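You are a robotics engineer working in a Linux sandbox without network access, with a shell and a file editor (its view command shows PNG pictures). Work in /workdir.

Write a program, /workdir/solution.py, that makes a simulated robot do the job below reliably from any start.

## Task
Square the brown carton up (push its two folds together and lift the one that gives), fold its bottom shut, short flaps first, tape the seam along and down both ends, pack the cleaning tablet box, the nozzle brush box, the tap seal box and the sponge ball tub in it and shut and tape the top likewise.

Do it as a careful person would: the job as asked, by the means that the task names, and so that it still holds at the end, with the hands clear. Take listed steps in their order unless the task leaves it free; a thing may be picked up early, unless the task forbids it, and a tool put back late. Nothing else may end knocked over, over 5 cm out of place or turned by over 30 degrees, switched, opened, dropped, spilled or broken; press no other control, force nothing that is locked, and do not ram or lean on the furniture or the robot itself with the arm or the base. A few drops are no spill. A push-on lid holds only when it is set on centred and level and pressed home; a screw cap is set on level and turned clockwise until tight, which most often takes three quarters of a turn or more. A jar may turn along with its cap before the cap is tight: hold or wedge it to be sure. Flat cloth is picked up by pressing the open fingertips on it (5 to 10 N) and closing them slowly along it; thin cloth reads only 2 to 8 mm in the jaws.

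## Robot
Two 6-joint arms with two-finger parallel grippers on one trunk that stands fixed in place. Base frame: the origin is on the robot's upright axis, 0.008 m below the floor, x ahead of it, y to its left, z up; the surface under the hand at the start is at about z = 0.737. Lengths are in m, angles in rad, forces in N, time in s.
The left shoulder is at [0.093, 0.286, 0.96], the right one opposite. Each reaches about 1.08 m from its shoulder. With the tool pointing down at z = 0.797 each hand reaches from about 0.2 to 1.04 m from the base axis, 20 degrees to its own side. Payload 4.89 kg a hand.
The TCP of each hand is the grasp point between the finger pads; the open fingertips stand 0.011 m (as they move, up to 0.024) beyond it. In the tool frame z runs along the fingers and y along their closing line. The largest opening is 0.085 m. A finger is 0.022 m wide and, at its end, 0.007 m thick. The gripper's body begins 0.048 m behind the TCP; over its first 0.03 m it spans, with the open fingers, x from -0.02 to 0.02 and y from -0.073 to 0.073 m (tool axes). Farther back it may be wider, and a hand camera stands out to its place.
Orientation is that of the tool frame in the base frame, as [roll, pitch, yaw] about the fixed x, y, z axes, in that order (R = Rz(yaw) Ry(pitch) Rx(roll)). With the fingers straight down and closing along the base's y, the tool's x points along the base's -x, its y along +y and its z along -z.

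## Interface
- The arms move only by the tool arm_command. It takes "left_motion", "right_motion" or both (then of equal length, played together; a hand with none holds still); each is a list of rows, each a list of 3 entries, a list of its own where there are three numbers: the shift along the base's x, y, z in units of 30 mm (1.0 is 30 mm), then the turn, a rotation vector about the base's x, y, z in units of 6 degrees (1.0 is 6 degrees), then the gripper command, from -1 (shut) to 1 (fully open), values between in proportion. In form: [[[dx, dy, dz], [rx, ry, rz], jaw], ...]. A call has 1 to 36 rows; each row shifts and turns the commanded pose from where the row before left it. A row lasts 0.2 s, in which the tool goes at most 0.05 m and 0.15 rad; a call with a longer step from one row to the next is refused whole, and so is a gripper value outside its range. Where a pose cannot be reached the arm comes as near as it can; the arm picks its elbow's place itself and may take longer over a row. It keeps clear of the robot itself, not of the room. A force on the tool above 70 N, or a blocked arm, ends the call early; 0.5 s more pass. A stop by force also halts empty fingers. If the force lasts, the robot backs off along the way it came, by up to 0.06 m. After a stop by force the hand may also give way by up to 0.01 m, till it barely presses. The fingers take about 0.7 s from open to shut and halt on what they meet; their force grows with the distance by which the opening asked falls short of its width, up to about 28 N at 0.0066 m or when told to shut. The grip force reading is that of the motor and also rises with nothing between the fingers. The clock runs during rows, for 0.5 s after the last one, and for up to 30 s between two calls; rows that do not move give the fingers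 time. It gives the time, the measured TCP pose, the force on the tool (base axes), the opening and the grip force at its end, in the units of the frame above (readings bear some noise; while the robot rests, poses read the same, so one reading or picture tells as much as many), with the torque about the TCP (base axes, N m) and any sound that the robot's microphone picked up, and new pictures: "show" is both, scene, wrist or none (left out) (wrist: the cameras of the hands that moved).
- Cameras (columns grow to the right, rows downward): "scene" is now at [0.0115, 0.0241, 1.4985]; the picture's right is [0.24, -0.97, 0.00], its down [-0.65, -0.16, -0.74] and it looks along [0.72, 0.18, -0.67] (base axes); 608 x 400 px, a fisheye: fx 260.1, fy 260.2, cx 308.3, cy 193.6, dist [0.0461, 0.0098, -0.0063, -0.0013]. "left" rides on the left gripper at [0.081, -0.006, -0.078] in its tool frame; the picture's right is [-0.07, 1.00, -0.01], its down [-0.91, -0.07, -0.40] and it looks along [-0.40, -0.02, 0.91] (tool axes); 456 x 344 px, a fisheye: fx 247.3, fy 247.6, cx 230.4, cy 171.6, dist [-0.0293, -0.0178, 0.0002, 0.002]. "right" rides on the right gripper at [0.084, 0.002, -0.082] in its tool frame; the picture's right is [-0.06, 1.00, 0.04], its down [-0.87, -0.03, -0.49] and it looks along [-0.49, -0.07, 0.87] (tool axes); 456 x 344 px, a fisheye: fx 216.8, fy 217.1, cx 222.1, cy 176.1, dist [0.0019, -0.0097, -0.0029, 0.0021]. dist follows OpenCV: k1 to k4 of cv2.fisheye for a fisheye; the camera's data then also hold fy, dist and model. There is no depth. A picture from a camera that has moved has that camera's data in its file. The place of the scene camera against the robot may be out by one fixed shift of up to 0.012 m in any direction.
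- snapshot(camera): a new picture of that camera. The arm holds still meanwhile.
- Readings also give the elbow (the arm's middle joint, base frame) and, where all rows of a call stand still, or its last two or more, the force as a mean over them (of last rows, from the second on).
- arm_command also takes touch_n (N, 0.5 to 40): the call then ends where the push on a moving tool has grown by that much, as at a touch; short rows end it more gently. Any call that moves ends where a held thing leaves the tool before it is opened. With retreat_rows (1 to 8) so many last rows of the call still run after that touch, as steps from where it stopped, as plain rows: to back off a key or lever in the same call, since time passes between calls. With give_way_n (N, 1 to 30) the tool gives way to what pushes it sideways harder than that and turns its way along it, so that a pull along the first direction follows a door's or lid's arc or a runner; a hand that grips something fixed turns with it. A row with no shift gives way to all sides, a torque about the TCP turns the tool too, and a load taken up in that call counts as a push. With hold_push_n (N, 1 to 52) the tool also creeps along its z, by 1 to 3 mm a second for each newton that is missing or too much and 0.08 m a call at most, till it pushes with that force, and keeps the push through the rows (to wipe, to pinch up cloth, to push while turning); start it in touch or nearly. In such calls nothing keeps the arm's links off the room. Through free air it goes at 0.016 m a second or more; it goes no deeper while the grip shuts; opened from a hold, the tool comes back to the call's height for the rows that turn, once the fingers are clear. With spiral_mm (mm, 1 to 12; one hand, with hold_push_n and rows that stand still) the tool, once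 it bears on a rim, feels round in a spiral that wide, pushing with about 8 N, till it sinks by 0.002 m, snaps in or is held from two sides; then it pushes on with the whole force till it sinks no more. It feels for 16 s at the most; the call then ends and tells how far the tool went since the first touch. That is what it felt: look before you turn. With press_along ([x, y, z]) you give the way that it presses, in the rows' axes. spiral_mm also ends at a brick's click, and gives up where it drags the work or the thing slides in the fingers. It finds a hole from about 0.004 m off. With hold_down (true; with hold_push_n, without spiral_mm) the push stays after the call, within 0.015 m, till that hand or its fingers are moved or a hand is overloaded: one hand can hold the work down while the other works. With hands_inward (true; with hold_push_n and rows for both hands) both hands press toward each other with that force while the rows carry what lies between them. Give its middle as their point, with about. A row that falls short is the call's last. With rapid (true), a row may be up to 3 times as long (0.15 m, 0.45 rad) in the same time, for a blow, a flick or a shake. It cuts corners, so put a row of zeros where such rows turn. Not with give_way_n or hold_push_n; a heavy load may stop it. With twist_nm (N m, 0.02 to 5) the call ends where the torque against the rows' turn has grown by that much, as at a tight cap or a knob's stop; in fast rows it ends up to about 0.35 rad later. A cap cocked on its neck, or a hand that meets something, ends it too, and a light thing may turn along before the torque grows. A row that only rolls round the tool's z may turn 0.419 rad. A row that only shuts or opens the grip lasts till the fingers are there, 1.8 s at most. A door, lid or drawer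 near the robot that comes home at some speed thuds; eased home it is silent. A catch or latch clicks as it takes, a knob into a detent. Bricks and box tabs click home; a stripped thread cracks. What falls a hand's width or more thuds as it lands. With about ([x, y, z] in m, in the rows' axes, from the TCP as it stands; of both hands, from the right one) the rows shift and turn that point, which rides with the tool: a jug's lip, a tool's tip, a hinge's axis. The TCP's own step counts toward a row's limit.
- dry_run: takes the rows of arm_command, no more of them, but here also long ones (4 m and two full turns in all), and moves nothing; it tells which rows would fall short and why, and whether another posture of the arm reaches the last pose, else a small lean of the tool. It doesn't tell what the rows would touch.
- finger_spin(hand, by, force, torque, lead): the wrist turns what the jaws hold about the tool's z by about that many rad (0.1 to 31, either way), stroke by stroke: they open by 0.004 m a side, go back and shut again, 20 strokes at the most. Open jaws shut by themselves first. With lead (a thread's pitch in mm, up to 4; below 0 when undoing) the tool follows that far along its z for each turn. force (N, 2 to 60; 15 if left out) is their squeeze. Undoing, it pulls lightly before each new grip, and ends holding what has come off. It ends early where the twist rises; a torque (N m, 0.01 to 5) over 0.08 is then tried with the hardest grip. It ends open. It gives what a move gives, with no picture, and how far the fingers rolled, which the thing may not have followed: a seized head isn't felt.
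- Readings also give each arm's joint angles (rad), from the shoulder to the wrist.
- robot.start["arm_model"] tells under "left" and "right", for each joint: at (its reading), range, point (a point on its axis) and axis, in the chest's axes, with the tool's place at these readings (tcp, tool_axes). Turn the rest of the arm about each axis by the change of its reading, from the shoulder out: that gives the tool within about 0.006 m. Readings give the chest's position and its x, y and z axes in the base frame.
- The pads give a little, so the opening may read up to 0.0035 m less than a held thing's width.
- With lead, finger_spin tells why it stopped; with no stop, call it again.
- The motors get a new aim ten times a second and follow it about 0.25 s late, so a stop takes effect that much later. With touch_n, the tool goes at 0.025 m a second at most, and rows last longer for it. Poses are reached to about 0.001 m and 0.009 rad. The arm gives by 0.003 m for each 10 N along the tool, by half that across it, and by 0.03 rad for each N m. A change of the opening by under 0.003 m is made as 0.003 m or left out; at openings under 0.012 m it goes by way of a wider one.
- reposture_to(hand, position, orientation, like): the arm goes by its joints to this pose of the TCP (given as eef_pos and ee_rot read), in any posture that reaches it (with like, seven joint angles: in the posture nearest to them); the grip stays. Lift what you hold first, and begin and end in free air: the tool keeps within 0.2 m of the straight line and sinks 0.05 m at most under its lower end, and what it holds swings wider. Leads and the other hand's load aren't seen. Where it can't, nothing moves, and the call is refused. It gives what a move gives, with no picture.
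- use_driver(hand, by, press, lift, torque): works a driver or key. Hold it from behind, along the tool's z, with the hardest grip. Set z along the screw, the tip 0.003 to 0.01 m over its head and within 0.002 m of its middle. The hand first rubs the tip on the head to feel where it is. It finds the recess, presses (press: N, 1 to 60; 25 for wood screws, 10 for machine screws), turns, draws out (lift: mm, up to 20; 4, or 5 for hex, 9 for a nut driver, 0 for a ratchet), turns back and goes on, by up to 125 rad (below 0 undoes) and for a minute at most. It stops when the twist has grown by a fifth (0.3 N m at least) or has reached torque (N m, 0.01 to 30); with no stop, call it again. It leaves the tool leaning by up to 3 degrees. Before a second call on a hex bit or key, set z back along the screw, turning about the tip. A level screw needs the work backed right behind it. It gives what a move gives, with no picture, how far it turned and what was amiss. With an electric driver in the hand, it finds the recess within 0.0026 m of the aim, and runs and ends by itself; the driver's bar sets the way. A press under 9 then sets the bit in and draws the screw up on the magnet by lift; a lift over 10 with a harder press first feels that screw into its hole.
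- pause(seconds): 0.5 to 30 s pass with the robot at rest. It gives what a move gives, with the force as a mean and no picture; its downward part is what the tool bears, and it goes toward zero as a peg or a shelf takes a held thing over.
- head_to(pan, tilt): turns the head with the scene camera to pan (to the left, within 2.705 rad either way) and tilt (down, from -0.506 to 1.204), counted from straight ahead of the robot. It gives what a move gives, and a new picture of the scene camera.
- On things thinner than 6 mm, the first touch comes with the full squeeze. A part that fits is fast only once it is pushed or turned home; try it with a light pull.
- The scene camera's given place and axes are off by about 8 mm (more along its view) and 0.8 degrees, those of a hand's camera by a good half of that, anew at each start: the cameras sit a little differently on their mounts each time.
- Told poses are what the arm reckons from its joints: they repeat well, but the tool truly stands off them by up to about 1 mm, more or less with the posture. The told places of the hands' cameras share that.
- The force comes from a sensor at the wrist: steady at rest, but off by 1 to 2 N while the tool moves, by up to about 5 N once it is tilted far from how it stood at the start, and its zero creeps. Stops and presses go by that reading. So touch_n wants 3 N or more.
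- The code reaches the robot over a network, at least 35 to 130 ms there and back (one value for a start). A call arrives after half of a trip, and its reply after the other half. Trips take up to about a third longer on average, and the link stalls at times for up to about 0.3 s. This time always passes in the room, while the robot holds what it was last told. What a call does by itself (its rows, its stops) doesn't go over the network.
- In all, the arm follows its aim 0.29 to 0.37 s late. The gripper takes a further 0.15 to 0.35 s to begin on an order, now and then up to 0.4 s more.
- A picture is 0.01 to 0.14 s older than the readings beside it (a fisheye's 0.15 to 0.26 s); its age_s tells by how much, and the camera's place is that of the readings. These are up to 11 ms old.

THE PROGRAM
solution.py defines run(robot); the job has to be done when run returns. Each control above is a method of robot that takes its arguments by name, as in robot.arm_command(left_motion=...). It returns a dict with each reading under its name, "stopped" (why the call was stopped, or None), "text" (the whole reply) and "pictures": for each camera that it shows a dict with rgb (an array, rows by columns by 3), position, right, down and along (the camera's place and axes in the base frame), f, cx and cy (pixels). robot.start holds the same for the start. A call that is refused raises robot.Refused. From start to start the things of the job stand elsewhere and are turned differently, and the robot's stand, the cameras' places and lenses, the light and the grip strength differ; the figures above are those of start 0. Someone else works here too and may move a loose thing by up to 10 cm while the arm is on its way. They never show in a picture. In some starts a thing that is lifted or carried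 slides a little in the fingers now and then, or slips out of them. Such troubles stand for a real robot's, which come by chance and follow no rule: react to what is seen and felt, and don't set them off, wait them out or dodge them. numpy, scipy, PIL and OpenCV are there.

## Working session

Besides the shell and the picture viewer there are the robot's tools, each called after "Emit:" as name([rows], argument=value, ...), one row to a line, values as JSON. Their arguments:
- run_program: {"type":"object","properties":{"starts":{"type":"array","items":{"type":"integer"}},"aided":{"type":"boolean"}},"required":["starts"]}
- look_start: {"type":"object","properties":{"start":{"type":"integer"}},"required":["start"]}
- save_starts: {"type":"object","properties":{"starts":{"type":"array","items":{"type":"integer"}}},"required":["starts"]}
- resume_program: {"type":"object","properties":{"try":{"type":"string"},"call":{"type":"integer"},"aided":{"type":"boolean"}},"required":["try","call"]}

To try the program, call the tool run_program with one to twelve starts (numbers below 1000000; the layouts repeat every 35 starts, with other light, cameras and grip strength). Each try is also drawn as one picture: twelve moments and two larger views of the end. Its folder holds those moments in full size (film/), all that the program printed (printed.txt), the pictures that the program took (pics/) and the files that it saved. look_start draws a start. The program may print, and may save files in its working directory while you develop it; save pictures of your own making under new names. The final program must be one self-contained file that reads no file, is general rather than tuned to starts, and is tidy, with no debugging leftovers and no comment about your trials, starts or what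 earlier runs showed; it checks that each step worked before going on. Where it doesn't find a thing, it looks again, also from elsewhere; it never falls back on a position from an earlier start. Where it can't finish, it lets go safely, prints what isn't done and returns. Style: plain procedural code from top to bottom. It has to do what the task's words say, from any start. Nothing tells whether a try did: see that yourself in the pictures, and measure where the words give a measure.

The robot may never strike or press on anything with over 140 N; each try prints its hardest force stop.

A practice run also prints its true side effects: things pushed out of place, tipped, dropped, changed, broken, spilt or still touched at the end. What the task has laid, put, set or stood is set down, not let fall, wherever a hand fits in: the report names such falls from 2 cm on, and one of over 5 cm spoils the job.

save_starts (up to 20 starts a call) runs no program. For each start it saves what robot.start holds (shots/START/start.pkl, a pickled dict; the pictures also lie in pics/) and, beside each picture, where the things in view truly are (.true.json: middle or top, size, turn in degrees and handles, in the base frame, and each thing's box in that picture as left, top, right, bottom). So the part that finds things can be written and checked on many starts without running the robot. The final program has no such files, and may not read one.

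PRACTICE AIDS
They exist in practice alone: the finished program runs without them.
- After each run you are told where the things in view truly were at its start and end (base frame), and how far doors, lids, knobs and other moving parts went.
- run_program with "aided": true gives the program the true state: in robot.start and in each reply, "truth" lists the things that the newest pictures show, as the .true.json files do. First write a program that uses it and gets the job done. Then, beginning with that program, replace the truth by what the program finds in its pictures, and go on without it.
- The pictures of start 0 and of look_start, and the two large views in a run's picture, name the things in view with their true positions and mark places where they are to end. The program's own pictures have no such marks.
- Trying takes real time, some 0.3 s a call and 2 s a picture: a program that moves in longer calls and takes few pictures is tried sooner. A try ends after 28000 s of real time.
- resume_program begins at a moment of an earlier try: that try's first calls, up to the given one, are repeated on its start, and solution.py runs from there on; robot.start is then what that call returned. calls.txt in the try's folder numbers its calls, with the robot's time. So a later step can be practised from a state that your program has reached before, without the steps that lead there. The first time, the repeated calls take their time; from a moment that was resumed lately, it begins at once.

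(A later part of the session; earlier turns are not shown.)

```bash
cd /workdir && ls . src dev runs | head -100 && cat src/a_core.py
```

```text
.:
__pycache__
dev
pics
runs
shots
solution.py
src
start0

dev:
cam.py
dbg.py
e1.py
e_open.py
e_square.py
last.sh
lay.py
lib0.py
m0.png
m1.png
m2.png
mk.sh
mont.py
off.py
pics.py
room.py
t1.py
t2.py
tables.json
v.png
x.py

runs:
002_start1
004_start0
005_start0
005_start10
005_start7
006_start3
007_start10
008_start14
009_start14
010_start14
011_start1
012_start1
013_start1
014_start1
015_start14
016_start14
017_start14
018_start14
019_start14
020_start10
021_start14
022_start14
023_start14
024_start10
025_start22
026_start22

src:
a_core.py
b_vision.py
c_plan.py
import math

import cv2
import numpy as np
from scipy.optimize import least_squares, minimize
from scipy.spatial.transform import Rotation

HANDS = ("left", "right")
X, Y, Z = np.eye(3)
OPEN = 0.085

# What the program knows as it goes: the robot, its last readings and aims, and the things found.
now = {}


# ---------------------------------------------------------------- geometry

def vec(*values):
    return np.array(values, float)


def unit(v):
    return np.asarray(v, float) / np.linalg.norm(v)


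def turn(axis, degrees, point=(0, 0, 0)):
    """The 4x4 turn about an axis through a point."""
    x, y, z = unit(axis)
    cross = np.array([[0, -z, y], [z, 0, -x], [-y, x, 0]])
    angle = math.radians(degrees)
    pose = np.eye(4)
    pose[:3, :3] += math.sin(angle) * cross + (1 - math.cos(angle)) * cross @ cross
    pose[:3, 3] = point - pose[:3, :3] @ point
    return pose


def shift(*offset):
    pose = np.eye(4)
    pose[:3, 3] = np.ravel(offset)
    return pose


def frame(point, z_axis, x_hint):
    """The pose at a point with this z axis and with its x axis as near to the hint as may be."""
    z = unit(z_axis)
    x = unit(x_hint - z * np.dot(x_hint, z))
    pose = shift(point)
    pose[:3, :3] = np.column_stack([x, np.cross(z, x), z])
    return pose


def inverse(pose):
    return np.linalg.inv(pose)


def apply(pose, points):
    return np.asarray(points, float) @ pose[:3, :3].T + pose[:3, 3]


def heading(direction):
    return math.degrees(math.atan2(direction[1], direction[0]))


def wrap(degrees, period=360):
    return (degrees + period / 2) % period - period / 2


def step_between(a, b):
    """The shift and the rotation vector, in base axes, from one pose to another."""
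    return b[:3, 3] - a[:3, 3], Rotation.from_matrix(b[:3, :3] @ a[:3, :3].T).as_rotvec()


def stepped(pose, offset, rotation):
    moved = shift(pose[:3, 3] + offset)
    moved[:3, :3] = Rotation.from_rotvec(rotation).as_matrix() @ pose[:3, :3]
    return moved


def blend(a, b, share):
    offset, rotation = step_between(a, b)
    return stepped(a, offset * share, rotation * share)


# ---------------------------------------------------------------- arm model
# The right arm is the mirror image of the left one, so both are worked out as a left arm.

ARM_FOOT = vec(0.06, 0.42, 0.9602)
UPPER_ARM, FOREARM, WRIST_ASIDE, WRIST_AHEAD, WRIST_TO_TCP = 0.425, 0.392, 0.134, 0.1, 0.242
JOINT_LOW = vec(-2.967, -1.658, 0.035, -1.152, -2.967, -3.054)
JOINT_HIGH = vec(2.967, 1.955, 2.72, 4.765, 2.967, 3.054)


def mirror_of(hand):
    return vec(1, 1 if hand == "left" else -1, 1)


def solve_joints(hand, poses, wrist=1):
    """Joint angles (elbow up) for an array of tool poses, and how much reach is left at each."""
    m = mirror_of(hand)
    axes = poses[:, :3, :3] * m[:, None] * m
    centre = poses[:, :3, 3] * m - WRIST_TO_TCP * axes[:, :, 2] - ARM_FOOT
    radius = np.hypot(centre[:, 0], centre[:, 1])
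    aside = np.arcsin(np.minimum(WRIST_ASIDE / radius, 1))
    swing = np.arctan2(centre[:, 1], centre[:, 0]) + aside
    c, s = np.cos(swing)[:, None], np.sin(swing)[:, None]
    axes = axes * vec(-1, 1, -1)
    ahead, left, up = c * axes[:, 0] + s * axes[:, 1], c * axes[:, 1] - s * axes[:, 0], axes[:, 2]
    pitch = np.arctan2(wrist * ahead[:, 2], wrist * up[:, 2])
    out = radius * np.cos(aside) - WRIST_AHEAD * np.cos(pitch)
    high = centre[:, 2] + WRIST_AHEAD * np.sin(pitch)
    span = np.hypot(out, high)
    elbow = np.arccos(np.clip((span ** 2 - UPPER_ARM ** 2 - FOREARM ** 2) / (2 * UPPER_ARM * FOREARM), -1, 1))
    lift = np.arctan2(out, high) - np.arctan2(FOREARM * np.sin(elbow), UPPER_ARM + FOREARM * np.cos(elbow))
    joints = np.column_stack([-swing, lift, elbow, (lift + elbow - pitch + 1.33) % (2 * np.pi) - 1.33,
                              wrist * np.arccos(np.clip(left[:, 2], -1, 1)),
                              np.arctan2(wrist * left[:, 0], wrist * left[:, 1])])
    return joints, np.minimum(UPPER_ARM + FOREARM - span, radius - WRIST_ASIDE - 0.02)


def arm_skeleton(joints):
    """Directions and joint places of a left arm, for an array of joint angles."""
    q = joints[:, :, None]
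    ahead = np.cos(q[:, 0]) * X - np.sin(q[:, 0]) * Y
    inward = np.cross(ahead, Z)
    elbow = ARM_FOOT + UPPER_ARM * (np.sin(q[:, 1]) * ahead + np.cos(q[:, 1]) * Z)
    slope = q[:, 1] + q[:, 2]
    wrist = elbow + FOREARM * (np.sin(slope) * ahead + np.cos(slope) * Z)
    link = np.cos(slope - q[:, 3]) * ahead - np.sin(slope - q[:, 3]) * Z
    tool = np.cos(q[:, 4]) * inward + np.sin(q[:, 4]) * np.cross(link, inward)
    knuckle = wrist + WRIST_ASIDE * inward
    return inward, link, tool, elbow, wrist, knuckle, knuckle + WRIST_AHEAD * link


def tool_poses(hand, joints):
    _, link, tool, _, _, _, centre = arm_skeleton(joints)
    roll = joints[:, 5:]
    x = np.sin(roll) * np.cross(tool, link) - np.cos(roll) * link
    m = mirror_of(hand)
    poses = np.tile(np.eye(4), (len(joints), 1, 1))
    poses[:, :3] = np.stack([x * m, np.cross(tool * m, x * m), tool * m, (centre + WRIST_TO_TCP * tool) * m], -1)
    return poses


def arm_balls(hand, joints):
    """Balls that cover the links, for an array of joint angles: their middles and their radii."""
    inward, link, tool, elbow, wrist, knuckle, centre = arm_skeleton(joints)
    rods = [(ARM_FOOT + 0.14 * inward, elbow + 0.14 * inward, 0.06, 8),
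            (elbow - 0.005 * inward, elbow + 0.09 * inward, 0.06, 3),
            (elbow + 0.007 * inward, wrist + 0.007 * inward, 0.043, 11),
            (wrist - 0.028 * inward, knuckle, 0.045, 5),
            (knuckle - 0.02 * link, centre, 0.043, 4),
            (centre - 0.025 * tool, centre + 0.13 * tool, 0.043, 5)]
    middles = [a + (b - a) * share for a, b, _, count in rods for share in np.linspace(0, 1, count)]
    radii = [radius for _, _, radius, count in rods for _ in range(count)]
    return np.stack(middles, 1) * mirror_of(hand), np.array(radii)


def box_distance(points, pose, low, high):
    """Signed distance from points to a box that spans low..high in the given frame."""
    beyond = np.abs((points - pose[:3, 3]) @ pose[:3, :3] - (high + low) / 2) - (high - low) / 2
    return np.linalg.norm(np.maximum(beyond, 0), axis=-1) + np.minimum(beyond.max(-1), 0)


# ---------------------------------------------------------------- moving

def begin(robot):
    now.clear()
    now.update(robot=robot, reading=robot.start, aim={}, gap={}, load=dict.fromkeys(HANDS), things={})
    for hand in HANDS:
        now["aim"][hand] = measured(hand)
        now["gap"][hand] = min(opening(hand), OPEN)


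def measured(hand):
    pose = shift(now["reading"][hand + "_eef_pos"])
    pose[:3, :3] = Rotation.from_euler("xyz", now["reading"][hand + "_ee_rot"]).as_matrix()
    return pose


def aim(hand):
    return now["aim"][hand].copy()


def force(hand):
    return vec(*now["reading"][hand + "_wrist_force"])


def opening(hand):
    return now["reading"][hand + "_gripper_width"]


def joints_of(hand):
    return np.delete(vec(*now["reading"][hand + "_joint angles"]), 2)


def fill_in(starts, routes, stride, swing):
    """Splits the routes of one or both hands into equally many small steps."""
    steps = {hand: [] for hand in routes}
    last = dict(starts)
    for index in range(max(len(route) for route in routes.values())):
        goals = {hand: route[min(index, len(route) - 1)] for hand, route in routes.items()}
        legs = {hand: step_between(last[hand], goals[hand]) for hand in routes}
        length = max(max(np.linalg.norm(offset) / stride, np.linalg.norm(rotation) / swing)
                     for offset, rotation in legs.values())
        count = max(1, math.ceil(length - 1e-6))
        for hand, (offset, rotation) in legs.items():
            steps[hand] += [stepped(last[hand], offset * k / count, rotation * k / count) for k in range(1, count + 1)]
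        last.update(goals)
    return steps


def play(routes, speed=0.2, spin=0.65, **options):
    """Moves the hands through their poses (speed in m/s, spin in rad/s). Returns why it stopped, or None."""
    steps = fill_in(now["aim"], routes, speed * 0.2, spin * 0.2)
    for first in range(0, len(next(iter(steps.values()))), 36):
        motions = {}
        for hand, poses in steps.items():
            rows = motions[hand + "_motion"] = []
            for pose in poses[first:first + 36]:
                offset, rotation = step_between(now["aim"][hand], pose)
                rows.append([(offset / 0.03).tolist(), (np.degrees(rotation) / 6).tolist(),
                             float(2 * now["gap"][hand] / OPEN - 1)])
                now["aim"][hand] = pose
        now["reading"] = now["robot"].arm_command(**motions, **options)
        why = now["reading"]["stopped"] or ("out of reach" if "out of reach" in now["reading"]["text"] else None)
        if why:
            for hand in steps if "as much as was asked" in why else HANDS:
                now["aim"][hand] = measured(hand)
            return why
    return None


def set_gaps(**gaps):
    """Opens or shuts the jaws to these widths and waits for them."""
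    now["gap"].update(gaps)
    play({hand: [aim(hand)] * 3 for hand in gaps})
```

```bash
cd /workdir && cat src/c_plan.py && cat dev/dbg.py && cat dev/x.py && cat dev/e1.py && cat dev/e_open.py
```

```text
# ---------------------------------------------------------------- keeping clear

def hand_balls(gap):
    """Balls that cover the gripper and its camera, in the tool frame: rows of x, y, z and radius."""
    tip, half = fingertip(gap), gap / 2
    side = [(half + 0.002, tip - 0.009, 0.009), (half + 0.004, tip - 0.026, 0.011), (half + 0.014, tip - 0.05, 0.018),
            (0.05 + 0.1 * gap, -0.065 - 0.2 * gap, 0.016), (0.034 + 0.3 * gap, -0.048 - 0.15 * gap, 0.016)]
    return np.array([(0, sign * y, z, r) for y, z, r in side for sign in (1, -1)]
                    + [(0, 0, -0.088, 0.04), (0.086, 0, -0.09, 0.024), (0.055, 0, -0.105, 0.015)])


def fingertip(gap):
    """How far the fingertips stand beyond the TCP at this opening."""
    return math.sqrt(0.05715 ** 2 - (gap / 2 - 0.0054) ** 2) - 0.0327


def body_balls(hand, poses, joints, gap, load=None):
    middles, radii = arm_balls(hand, joints)
    own = hand_balls(gap) if load is None else np.vstack([hand_balls(gap), load])
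    placed = np.einsum("nij,kj->nki", poses[:, :3, :3], own[:, :3]) + poses[:, None, :3, 3]
    return np.concatenate([middles, placed], 1), np.concatenate([radii, own[:, 3]])


def furniture():
    """The fixed things as boxes: frame, low corner, high corner."""
    table = now["table"]
    return [(table, PARTITION_LOW, PARTITION_HIGH),
            (table, vec(0, 0, -0.05), vec(TABLE_DEPTH, TABLE_WIDTH, 0)),
            (table, vec(-2, TABLE_WIDTH + 0.02, -1), vec(2, 2, 2)),
            (np.eye(4), vec(-0.1, -0.55, 0.7), vec(0.165, 0.55, 0.795)),
            (np.eye(4), vec(-0.2, -0.08, 0.7), vec(-0.045, 0.08, 1.58)),
            (np.eye(4), vec(-0.15, -0.09, 1.465), vec(0.04, 0.09, 1.6))]


def other(hand):
    return HANDS[hand == "left"]


def standing_balls(hand):
    middles, radii = body_balls(hand, measured(hand)[None], joints_of(hand)[None], now["gap"][hand], now["load"][hand])
    return middles[0], radii


def clearance(hand, joints, boxes, neighbour=None):
    """For each posture, the least distance of the arm and its load to the boxes, the other arm and itself."""
    middles, radii = body_balls(hand, tool_poses(hand, joints), joints, now["gap"][hand], now["load"][hand])
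    gaps = [(box_distance(middles, *box) - radii).min(1) for box in boxes]
    if neighbour is not None:
        squares = (middles ** 2).sum(-1)[..., None] + (neighbour[0] ** 2).sum(-1) - 2 * middles @ neighbour[0].T
        gaps.append((np.sqrt(np.abs(squares)) - radii[:, None] - neighbour[1]).min((1, 2)))
    foot = np.broadcast_to((ARM_FOOT - np.outer([0, 0.1], Z)) * mirror_of(hand), (len(joints), 2, 3))
    trunk, girth = np.concatenate([foot, middles[:, :20]], 1), np.concatenate([[0.07, 0.07], radii[:20]])
    gaps.append((np.linalg.norm(middles[:, 35:, None] - trunk[:, None], axis=-1) - radii[35:, None] - girth).min((1, 2)))
    return np.min(gaps, 0)


def joint_line(a, b):
    count = math.ceil(np.abs((b - a) * vec(1, 1, 0.7, 0.45, 0.45, 0.3)).max() / 0.035)
    return np.linspace(a, b, count + 2)


def find_way(hand, start, goal, boxes, margin):
    """A chain of postures from start to goal that keeps the margin (two random trees, then short cuts), or None."""
    neighbour = standing_balls(other(hand))
    ends = np.array([start, goal])
    spare = clearance(hand, ends, boxes, neighbour) - 0.003

    def free(a, b):
        line = joint_line(a, b)
        needed = (spare + 0.06 * np.abs(line[:, None] - ends).max(-1)).min(1)
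        return (clearance(hand, line, boxes, neighbour) > np.minimum(needed, margin)).all()

    if free(start, goal):
        return [start, goal]
    chance = np.random.default_rng(0)
    low, high = np.maximum(ends.min(0) - 0.7, JOINT_LOW + 0.1), np.minimum(ends.max(0) + 0.7, JOINT_HIGH - 0.1)
    low[2] = max(low[2], 0.4)
    if start[4] > 0 and goal[4] > 0:
        low[4] = max(low[4], 0.25)
    if start[4] < 0 and goal[4] < 0:
        high[4] = min(high[4], -0.25)
    trees = [[[start]], [[goal]]]
    for attempt in range(900):
        target = chance.uniform(low, high)
        grown, waiting = trees[attempt % 2], trees[1 - attempt % 2]
        branch = min(grown, key=lambda chain: np.linalg.norm(chain[-1] - target))
        target = branch[-1] + (target - branch[-1]) * min(1, chance.uniform(0.3, 1) / np.linalg.norm(target - branch[-1]))
        if not free(branch[-1], target):
            continue
        grown.append(branch + [target])
        partner = min(waiting, key=lambda chain: np.linalg.norm(chain[-1] - target))
        if free(target, partner[-1]):
            chain = (grown[-1] + partner[::-1])[::1 - 2 * (attempt % 2)]
            for _ in range(25):
                chain = [p for a, b in zip(chain, chain[1:]) for p in (a, (a + b) / 2)] + [goal] if len(chain) < 6 else chain
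                first, last = sorted(chance.choice(len(chain), 2, replace=False))
                if free(chain[first], chain[last]):
                    chain = chain[:first + 1] + chain[last:]
            return chain
    return None


def travel(hand, pose, wrist=None, speed=0.24, spin=0.7):
    """Takes the hand to a pose through free air, round everything that is known."""
    start = joints_of(hand)
    goal, reach = solve_joints(hand, pose[None], wrist or np.sign(start[4]))
    if reach[0] < 0 or (goal < JOINT_LOW).any() or (goal > JOINT_HIGH).any():
        raise RuntimeError(f"the {hand} hand cannot reach where it has to go")
    boxes = furniture() + list(now["things"].values())
    chain = find_way(hand, start, goal[0], boxes, 0.035) or find_way(hand, start, goal[0], boxes, 0.018)
    if chain is None:
        raise RuntimeError(f"the {hand} hand has no free way to where it has to go")
    postures = np.vstack([joint_line(a, b)[1:] for a, b in zip(chain, chain[1:])])
    why = play({hand: list(tool_poses(hand, postures))}, speed, spin)
    if why:
        raise RuntimeError(f"the {hand} hand was held up: {why}")

# ---------------------------------------------------------------- development helpers
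import pickle, time
np.set_printoptions(precision=4, suppress=True, linewidth=200)
TRUTH = {}
LOG = []
class Spy:
    def __init__(s, r):
        s.r = r; s.start = r.start; s.Refused = r.Refused; s.n = 0; s.note(r.start)
    def note(s, o):
        for t in o.get('truth') or []:
            TRUTH[t['name'].replace('brown carton ', '')] = dict(t, n=s.n)
    def __getattr__(s, k):
        f = getattr(s.r, k)
        def g(**kw):
            o = f(**kw); s.n += 1; s.note(o)
            if o.get('stopped') and 'touch_n' not in kw: print('  [%d] STOP' % s.n, o['stopped'])
            ex = [l for l in o['text'].split('\n') if not l.startswith(('clock', 'left_', 'right_', 'chest', 'head', 'left joints', 'right joints', 'taken', 'stops so far', 'stopped', 'hardest'))]
            if ex and VERBOSE: print('  [%d]' % s.n, ex)
            return o
        return g
VERBOSE = True
def st(tag='', *hands):
    K = now.get('K', np.eye(4)); R = K[:3, :3]
    f = lambda v, n: ' '.join('%.*f' % (n, x) for x in v)
    print('[%d]' % now['robot'].n, tag, *['%s p(%s) e(%s) F(%s) w%.1f' % (h[0].upper(), f((inverse(K) @ measured(h))[:3, 3] * 1000, 0), f((measured(h)[:3, 3] - aim(h)[:3, 3]) @ R * 1000, 0), f(force(h) @ R, 1), opening(h) * 1000) for h in hands or HANDS])
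def snap(*cams):
    for c in cams: o = now['robot'].snapshot(camera=c)
    return o['pictures'][c]
def angles():
    n = now['robot'].n
    print('     ', *['%s%s=%.0f' % (k[0], k.split()[1][0].upper(), t['now']) for k, t in sorted(TRUTH.items(), key=lambda kv: kv[0].split()[::-1]) if 'now' in t and t['n'] == n])
def go(h, *poses, **kw):
    return play({h: list(poses)}, **kw)
_play = play
def play(routes, *a, **kw):
    if 'table' in now:
        steps = fill_in(now['aim'], {h: routes.get(h, [aim(h)]) for h in HANDS}, 0.03, 0.1); B = {}; msg = []
        for h in HANDS:
            P = np.array(steps[h]); q, left = solve_joints(h, P, 1 if joints_of(h)[4] > 0 else -1)
            m, r = B[h] = body_balls(h, P, q, now['gap'][h])
            if h not in routes: continue
            v = dict(part=(box_distance(m, now['table'], PARTITION_LOW, PARTITION_HIGH) - r).min(), wall=(box_distance(m, *furniture()[2]) - r).min(), body=min((box_distance(m, *b) - r).min() for b in furniture()[3:]), reach=left.min(), lim=np.minimum(q - JOINT_LOW, JOINT_HIGH - q).min() / 10, sing=np.abs(q[:, 4]).min() / 10,
                     tab=(box_distance(m, now['table'], vec(0, 0, -.04), vec(.8, .84, 0)) - r)[:, r > 0.012].min() + 0.01)
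            msg += ['%s %s %.3f' % (h, k, x) for k, x in v.items() if x < 0.015]
        d = (np.linalg.norm(B['left'][0][:, :, None] - B['right'][0][:, None], axis=-1) - B['left'][1][:, None] - B['right'][1]).min()
        if d < 0.015: msg.append('arms %.3f' % d)
        if msg: print('  [%d] model:' % (now['robot'].n + 1), msg)
        if any(('part -' in m or 'wall -' in m) for m in msg): raise RuntimeError('model')
    why = _play(routes, *a, **kw)
    if why and 'touch_n' not in kw and STRICT: snap('scene'); raise RuntimeError('stop')
    return why
STRICT = True
def setup(robot, s=None):
    robot = Spy(robot); begin(robot)
    if s is not None:
        t = TABLES[str(s % 35)]; now['table'] = shift(t[:3]) @ turn(Z, math.degrees(t[3]))
    return robot
def flat_frame(s):
    top, yaw = INSIDE[str(s % 35)]
    K = shift(top) @ turn(Z, yaw) @ shift(0, 0.0445, 0); K[2, 3] = now['table'][2, 3]
    return K
def tipped(point, z, xh, gap):
    return frame(vec(*point), z, xh) @ shift(0, 0, -fingertip(gap))
def lean(d, deg):
    return -Z * math.cos(math.radians(deg)) - unit(d) * math.sin(math.radians(deg))
TABLES = {'0': [0.3971, -0.1174, 0.737, -0.574], '1': [0.1795, -0.1913, 0.732, -0.7181], '2': [0.2553, -0.1841, 0.723, -0.5247], '3': [0.3803, -0.1112, 0.723, -0.5769], '4': [0.2602, -0.2275, 0.723, -0.7255], '5': [0.2716, -0.1065, 0.737, -0.1473], '6': [0.2298, -0.1985, 0.725, -0.9491], '7': [0.2277, -0.2143, 0.724, -0.8893], '8': [0.2347, -0.1251, 0.734, -0.753], '9': [0.1938, -0.213, 0.737, -0.763], '10': [0.286, -0.0743, 0.739, -0.0461], '11': [0.2152, -0.1882, 0.723, -0.9996], '12': [0.3216, -0.1723, 0.734, -0.6546], '13': [0.2105, -0.2098, 0.727, -1.0269], '14': [0.2708, -0.2571, 0.74, -0.7073], '15': [0.2171, -0.1781, 0.724, -0.8871], '16': [0.2946, -0.2062, 0.731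, -0.8476], '17': [0.1966, -0.2346, 0.728, -0.9862], '18': [0.1642, -0.2398, 0.74, -0.9989], '19': [0.1874, -0.1153, 0.731, -0.728], '20': [0.2144, -0.2405, 0.725, -0.9378], '21': [0.2177, -0.1769, 0.724, -0.8218], '22': [0.2377, -0.3778, 0.728, -0.5292], '23': [0.2472, -0.2716, 0.723, -0.7588], '24': [0.2862, -0.1772, 0.732, -0.6731], '25': [0.2233, -0.2108, 0.728, -0.9422], '26': [0.3267, -0.1929, 0.736, -0.7019], '27': [0.2134, -0.2583, 0.724, -0.6861], '28': [0.2189, -0.1739, 0.732, -0.8191], '29': [0.2813, -0.0659, 0.726, -0.5448], '30': [0.2963, -0.2706, 0.733, -0.6729], '31': [0.2404, -0.2447, 0.731, -0.73], '32': [0.2506, -0.1781, 0.735, -0.8418], '33': [0.167, -0.163, 0.723, -0.6902], '34': [0.2711, -0.2069, 0.734, -0.5443]}
INSIDE = {'0': ([0.724, 0.173, 0.816], -110.0), '1': ([0.545, 0.128, 0.81], -125.0), '2': ([0.699, 0.149, 0.802], -122.0), '3': ([0.704, 0.207, 0.801], -124.0), '4': ([0.669, 0.006, 0.801], -151.0), '5': ([0.588, 0.356, 0.816], -111.0), '6': ([0.709, -0.024, 0.803], -164.0), '7': ([0.745, -0.065, 0.802], -144.0), '8': ([0.646, 0.09, 0.813], -108.0), '9': ([0.604, 0.047, 0.816], -134.0), '10': ([0.436, 0.393, 0.817], -93.0), '11': ([0.736, -0.106, 0.801], -163.0), '12': ([0.686, 0.042, 0.812], -76.0), '13': ([0.664, -0.068, 0.806], -159.0), '14': ([0.676, 0.048, 0.818], -142.0), '15': ([0.622, 0.045, 0.803], -123.0), '16': ([0.73, 0.002, 0.81], -166.0), '17': ([0.634, -0.158, 0.807], -64.0), '18': ([0.636, -0.143, 0.818], -130.0), '19': ([0.628, 0.194, 0.809], -108.0), '20': ([0.583, -0.052, 0.804], -131.0), '21': ([0.671, 0.03, 0.802], -133.0), '22': ([0.518, -0.078, 0.807], -117.0), '23': ([0.705, -0.044, 0.801], -126.0), '24': ([0.661, 0.12, 0.811], -133.0), '25': ([0.687, -0.034, 0.807], -143.0), '26': ([0.707, 0.083, 0.815], -132.0), '27':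 ([0.547, -0.086, 0.802], -44.0), '28': ([0.683, 0.03, 0.81], -132.0), '29': ([0.63, 0.285, 0.805], -134.0), '30': ([0.668, 0.016, 0.812], -129.0), '31': ([0.592, -0.001, 0.81], -113.0), '32': ([0.698, 0.077, 0.814], -143.0), '33': ([0.67, 0.084, 0.801], 180.0), '34': ([0.637, 0.14, 0.813], -115.0)}
GUNS = {'0': ([0.659, -0.168, 0.766], -2.0), '1': ([0.412, -0.263, 0.761], 18.0), '2': ([0.504, -0.163, 0.752], -22.0), '3': ([0.583, -0.136, 0.752], 18.0), '4': ([0.57, -0.328, 0.752], -7.0), '5': ([0.501, 0.025, 0.766], -57.0), '6': ([0.408, -0.291, 0.754], -56.0), '7': ([0.464, -0.308, 0.753], -54.0), '8': ([0.522, -0.249, 0.763], -69.0), '9': ([0.4, -0.286, 0.766], 9.0), '10': ([0.469, 0.046, 0.768], -31.0), '11': ([0.455, -0.377, 0.752], -33.0), '12': ([0.6, -0.266, 0.763], -25.0), '13': ([0.462, -0.371, 0.756], -25.0), '14': ([0.501, -0.317, 0.769], -1.0), '15': ([0.486, -0.338, 0.753], 4.0), '16': ([0.544, -0.27, 0.76], -67.0), '17': ([0.456, -0.294, 0.757], -93.0), '18': ([0.434, -0.408, 0.769], -47.0), '19': ([0.463, -0.197, 0.76], 33.0), '20': ([0.477, -0.411, 0.754], -35.0), '21': ([0.439, -0.276, 0.753], -41.0), '22': ([0.48, -0.425, 0.757], -30.0), '23': ([0.537, -0.362, 0.752], -51.0), '24': ([0.477, -0.25, 0.761], 11.0), '25': ([0.408, -0.338, 0.757], -54.0), '26': ([0.532, -0.207, 0.765], -34.0), '27': ([0.472, -0.358, 0.753], -50.0), '28': ([0.483, -0.264, 0.761], -17.0), '29': ([0.546, -0.096, 0.755], -16.0), '30': ([0.488, -0.347, 0.762], 20.0), '31': ([0.497, -0.314, 0.76], -41.0), '32': ([0.475, -0.269, 0.764], -6.0), '33': ([0.378, -0.204, 0.752], -5.0), '34': ([0.546, -0.235, 0.763], 17.0)}
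def true_K():
    """Carton frame (origin on the outer face of the front wall) from the newest truth."""
    n = max(t['n'] for t in TRUTH.values()); T = {k: t for k, t in TRUTH.items() if t['n'] == n and 'pivot' in t}
    th = next((t['now'] if k != 'back wall' else 180 - t['now'] for k, t in T.items() if 'wall' in k), 90)
    c, s = math.cos(math.radians(th)), math.sin(math.radians(th)); d = vec(c, 0, s); o = vec(0, 0, .0035); nr = vec(s, 0, -c)
    M = {'left wall': o - .11 * X + .075 * d - .00175 * nr, 'right wall': o + .11 * X + .075 * d + .00175 * nr, 'back wall': o + .15 * d + .00175 * Z, 'front wall': o / 2}
    a, b = [], []
    for k, t in T.items():
        w = k.split()
        if w[1] == 'wall': a.append(M[k]); b.append(t['centre'])
        else:
            sg = 1 if w[1] == 'top' else -1
            p = M[w[0] + ' wall'] + sg * Y * (.047 if w[0] in ('left', 'right') else .0507)
            ax = np.cross(sg * Y, {'left': nr, 'right': -nr, 'front': Z, 'back': -Z}[w[0]])
            a += [p, p + .1 * ax, p - .1 * ax]; b += [t['pivot'], vec(*t['pivot']) + .1 * vec(*t['axis']), vec(*t['pivot']) - .1 * vec(*t['axis'])]
    a, b = np.array(a), np.array(b)
    K = np.eye(4); K[:3, :3] = Rotation.align_vectors(b - b.mean(0), a - a.mean(0))[0].as_matrix(); K[:3, 3] = b.mean(0) - K[:3, :3] @ a.mean(0)
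    e = np.abs(apply(K, a) - b).max()
    if e > .003: print('true_K resid', e)
    return K, th
def okay(h, pose, wrist=1):
    q, left = solve_joints(h, np.array(pose).reshape(-1, 4, 4), wrist)
    return min(left.min(), np.minimum(q - JOINT_LOW, JOINT_HIGH - q).min() / 5, np.abs(q[:, 4]).min() / 5)
def margin(routes, gaps=None, wrists=None, detail=False):
    B = {}; v = {}
    for h, P in routes.items():
        P = np.array(P); q, left = solve_joints(h, P, (wrists or {}).get(h, 1))
        m, r = B[h] = body_balls(h, P, q, (gaps or {}).get(h, OPEN)); F = furniture()
        for k, x in dict(part=(box_distance(m, *F[0]) - r).min(), wall=(box_distance(m, *F[2]) - r).min(), body=min((box_distance(m, *b) - r).min() for b in F[3:]), tab=(box_distance(m, *F[1]) - r)[:, r > 0.02].min(),
                         reach=left.min(), lim=np.minimum(q - JOINT_LOW, JOINT_HIGH - q).min() * .2, sing=(np.abs(q[:, 4]).min() - .15) * .2, jump=(2 - np.abs(np.diff(q, axis=0)).max(initial=0)) * .2).items(): v[h[0] + k] = x
    if len(B) == 2: v['arms'] = (np.linalg.norm(B['left'][0][:, :, None] - B['right'][0][:, None], axis=-1) - B['left'][1][:, None] - B['right'][1]).min()
    k = min(v, key=v.get)
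    return (round(float(v[k]), 3), k) if detail else v[k]
def table_of(s):
    t = TABLES[str(s % 35)]; return shift(t[:3]) @ turn(Z, math.degrees(t[3]))
def x_square(robot):
    K, th = true_K(); now['K'] = K
    now['things']['c'] = (now['table'], vec(0, 0, 0), vec(.8, .84, .02))
    lam = 14; sl, cl = math.sin(math.radians(lam)), math.cos(math.radians(lam))
    KK = lambda th: K @ shift(np.interp(th, [20, 80], [0, .075]), 0, 0)
    def R(th, clear, push=0, side=-1, cam=-1):
        s, c = math.sin(math.radians(th)), math.cos(math.radians(th))
        psi = np.interp(th, [14, 38], [90, 0]); sp, cp = math.sin(math.radians(psi)), math.cos(math.radians(psi))
        cx, cz = .11 + .15 * c + .0035 * s, .0035 + .15 * s - .0035 * c
        pz = .007 + .15 * s + clear - OPEN * sl
        px = cx - (cz - pz) * min(sl / cl * cp, c / s) - push + .011 * sp
        return KK(th) @ shift(px, 0, pz) @ turn(Z, side * psi) @ tipped([-OPEN / 2 * cl, 0, OPEN / 2 * sl], lean(X, lam), cam * Y, OPEN)
    def L(th, push=0, up=0):
        s, c = math.sin(math.radians(th)), math.cos(math.radians(th))
        ln, h = np.interp(th, [55, 102], [0, 26]), np.interp(th, [65, 90], [0, .05])
        return KK(th) @ tipped([-.11 - .0035 * s + h * c + push, 0, .0005 + .005 * min(1, ln / 5) + up + h * s], lean(-X, ln), -X, 0.05) @ shift(0.011, 0, 0)
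    now['gap']['left'] = .05
    travel('left', L(2, -.012, .06)); travel('right', R(2, .07, -.012))
    play(dict(left=[L(2, -.012)], right=[R(2, .0115, -.012)]), speed=.1)
    play(dict(left=[L(2, .014)], right=[R(2, .0115, .014)]), speed=.03)
    play(dict(left=[L(2, .012), L(2, .006)], right=[R(7, .0115, .012), R(14, .009, .006)]), speed=.02)
    for T in (np.arange(18, 79, 5), np.arange(82, 103, 5)):
        play(dict(left=[L(t, np.interp(t, [14, 40], [.005, .001])) for t in T], right=[R(t, np.interp(t, [14, 45, 92, 102], [.009, .004, .002, -.003]), np.interp(t, [14, 40], [.005, .001])) for t in T]), speed=.06)
    go('left', L(102, -.02, .01), shift(K[:3, 1] * -.2) @ L(102, -.05, .14))
    go('right', *[R(t, -.001, -.002) for t in np.linspace(102, 135.5, 7)[1:]], speed=.06); st('135', 'right')
    robot.pause(seconds=20); robot.pause(seconds=15)
    go('right', *[R(t, c, -.002) for t, c in ((128, 0), (118, 0), (106, .001), (96, .004), (88, .01), (85, .06))], speed=.06); snap('scene'); angles()
def x_turn(robot, S):
    K, th = true_K(); B = K @ shift(0, 0, .0785)
    now['things']['c'] = (B, vec(-.115, -.126, -.08), vec(.115, .126, .08))
    def G(B, sg, out, ph=55, tau=25):
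        tau, ph = math.radians(tau), math.radians(ph)
        z = -(sg * X * math.sin(tau) + vec(0, -math.sin(ph), math.cos(ph)) * math.cos(tau))
        return B @ tipped([sg * (.1135 + out), 0, 0], z, sg * X, OPEN) @ shift(.011, 0, 0)
    now['gap']['left'] = OPEN
    travel('left', G(B, -1, .03)); travel('right', G(B, 1, .03))
    both = lambda Bs, out, **k: play(dict(left=[G(b, -1, out) for b in Bs], right=[G(b, 1, out) for b in Bs]), **k)
    both([B], -.004, speed=.04); st('squeeze')
    E = S @ shift(0, 0, .1265) @ turn(X, -90)
    def way(u):
        a = math.radians(90 * u); P = blend(K, S, min(1, 1.5 * u))
        return P @ shift(0, 0, .012 + .0785 * math.cos(a) + .126 * math.sin(a)) @ turn(X, -90 * u)
    now['K'] = S
    both([way(u) for u in np.linspace(0, 1, 9)], -.004, speed=.1, spin=.4); st('turned'); snap('scene'); angles(); print((inverse(S) @ true_K()[0] @ shift(0, 0, .0785))[:3])
    both([E], -.004, speed=.03); both([E], .03, speed=.04); snap('scene'); angles(); print((inverse(S) @ true_K()[0] @ shift(0, 0, .0785))[:3])
    now['things']['c'] = (S, vec(-.115, -.08, 0), vec(.115, .08, .252))
def true_S():
    K, th = true_K(); B = K @ shift(.075 * math.cos(math.radians(th)), 0, .0785)
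    return frame([*B[:2, 3], now['table'][2, 3]], Z, B[:3, 0])
def run(robot):
    s = 22
    robot = setup(robot, s); x_square(robot)
    S = shift(apply(now['table'], [.14, .38, 0])) @ turn(Z, -75); x_turn(robot, S); S = true_S()
    now['gap'].update(left=0, right=0)
    def F(sg, a, r=.058, off=0):
        a = math.radians(a)
        return S @ tipped([sg * (.11 - r * math.sin(a) + (.0035 + off) * math.cos(a)), 0, .1725 + r * math.cos(a) + (.0035 + off) * math.sin(a) + .004], lean(sg * X, 12), sg * X, 0) @ shift(.011, 0, 0)
    travel('left', F(-1, 0, off=.03)); travel('right', F(1, 0, off=.03)); snap('left', 'right', 'scene')
    def fold(*A):
        play(dict(left=[F(-1, a) for a in A], right=[F(1, a) for a in A]), speed=.06); snap('scene'); st(A[-1]); angles()
    fold(0, 15, 30, 45); fold(60, 75, 90); snap('left', 'right'); fold(75, 60, 45, 30); fold(45, 60, 75, 90, 105); 
    if abs(force('left')[2]) < 15: fold(120)
    if abs(force('left')[2]) < 15: fold(130)
    fold(105, 90, 75, 60, 45, 30); snap('left', 'right')
def which(robot):
    t = next(t for t in robot.start['truth'] if 'inside' in t['name'])
    return min(range(35), key=lambda s: np.linalg.norm(vec(*INSIDE[str(s)][0][:2]) - t['top'][:2]) + abs(wrap(INSIDE[str(s)][1] - t['yaw'])) / 500)
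def run(robot):
    global VERBOSE; VERBOSE = False
    robot = setup(robot, which(robot)); K, th = true_K(); now['K'] = K
    now['things']['c'] = (now['table'], vec(0, 0, 0), vec(.8, .84, .02))
    def R(ln, lam, push, up, h):
        return K @ shift(.26 - push, 0, h + up + .022 * max(0, math.sin(math.radians(ln)))) @ turn(Y, ln) @ turn(X, lam) @ tipped([.011, .025 * (lam > 0), 0], -Z, -X, .05)
    def L(ln, push=0, up=0):
        return K @ tipped([-.11 + push, 0, .0005 + up + .022 * max(0, math.sin(math.radians(ln)))], lean(-X, ln), -X, 0.05) @ shift(0.011, 0, 0)
    now['gap'].update(left=.05, right=.05)
    travel('left', L(2, -.012, .06)); travel('right', R(0, 0, -.012, .07, 0))
    for ll, rl, lam, h in [(0, 0, 0, .002), (0, 0, 14, .003), (0, 0, 14, .001), (4, 0, 0, .002), (4, 4, 0, .002), (4, -4, 0, .002), (8, 0, 0, .002), (-4, 0, 0, .002), (0, 8, 0, .002), (0, -8, 0, .002), (4, 2, 14, .002), (4, 2, 0, .006)]:
        K, th = true_K(); K = frame([*K[:2, 3], now['table'][2, 3]], Z, K[:3, 0]); now['K'] = K
        play(dict(left=[L(ll, -.006)], right=[R(rl, lam, -.006, 0, h)]), speed=.1)
        play(dict(left=[L(ll, .003)], right=[R(rl, lam, .003, 0, h)]), speed=.03)
        out = '%d %d %d %.3f:' % (ll, rl, lam, h)
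        for p in (.003, .006, .01, .014, .018):
            play(dict(left=[L(ll, p)], right=[R(rl, lam, p, .006, h)]), speed=.03); k, th = true_K()
            out += ' | %.0fN %.1f' % (force('right') @ K[:3, 0], th)
        print(out, 'leans %.1f %.1f' % tuple(sg * math.degrees(measured(h)[:3, 2] @ K[:3, 0]) for h, sg in (('left', 1), ('right', -1))), 'tips %.1f %.1f' % tuple(1000 * apply(inverse(K) @ measured(h), [0, 0, fingertip(.05)])[2] for h in HANDS), 'A %.1f B %.1f' % tuple(1000 * apply(inverse(K) @ k, [[-.11, 0, 0], [.11, 0, 0]])[:, 2]))
        play(dict(left=[L(ll, .002), L(ll, .002), L(ll, -.006)], right=[R(rl, lam, .002, .006, h), R(rl, lam, .002, 0, h), R(rl, lam, -.006, 0, h)]), speed=.05)
```

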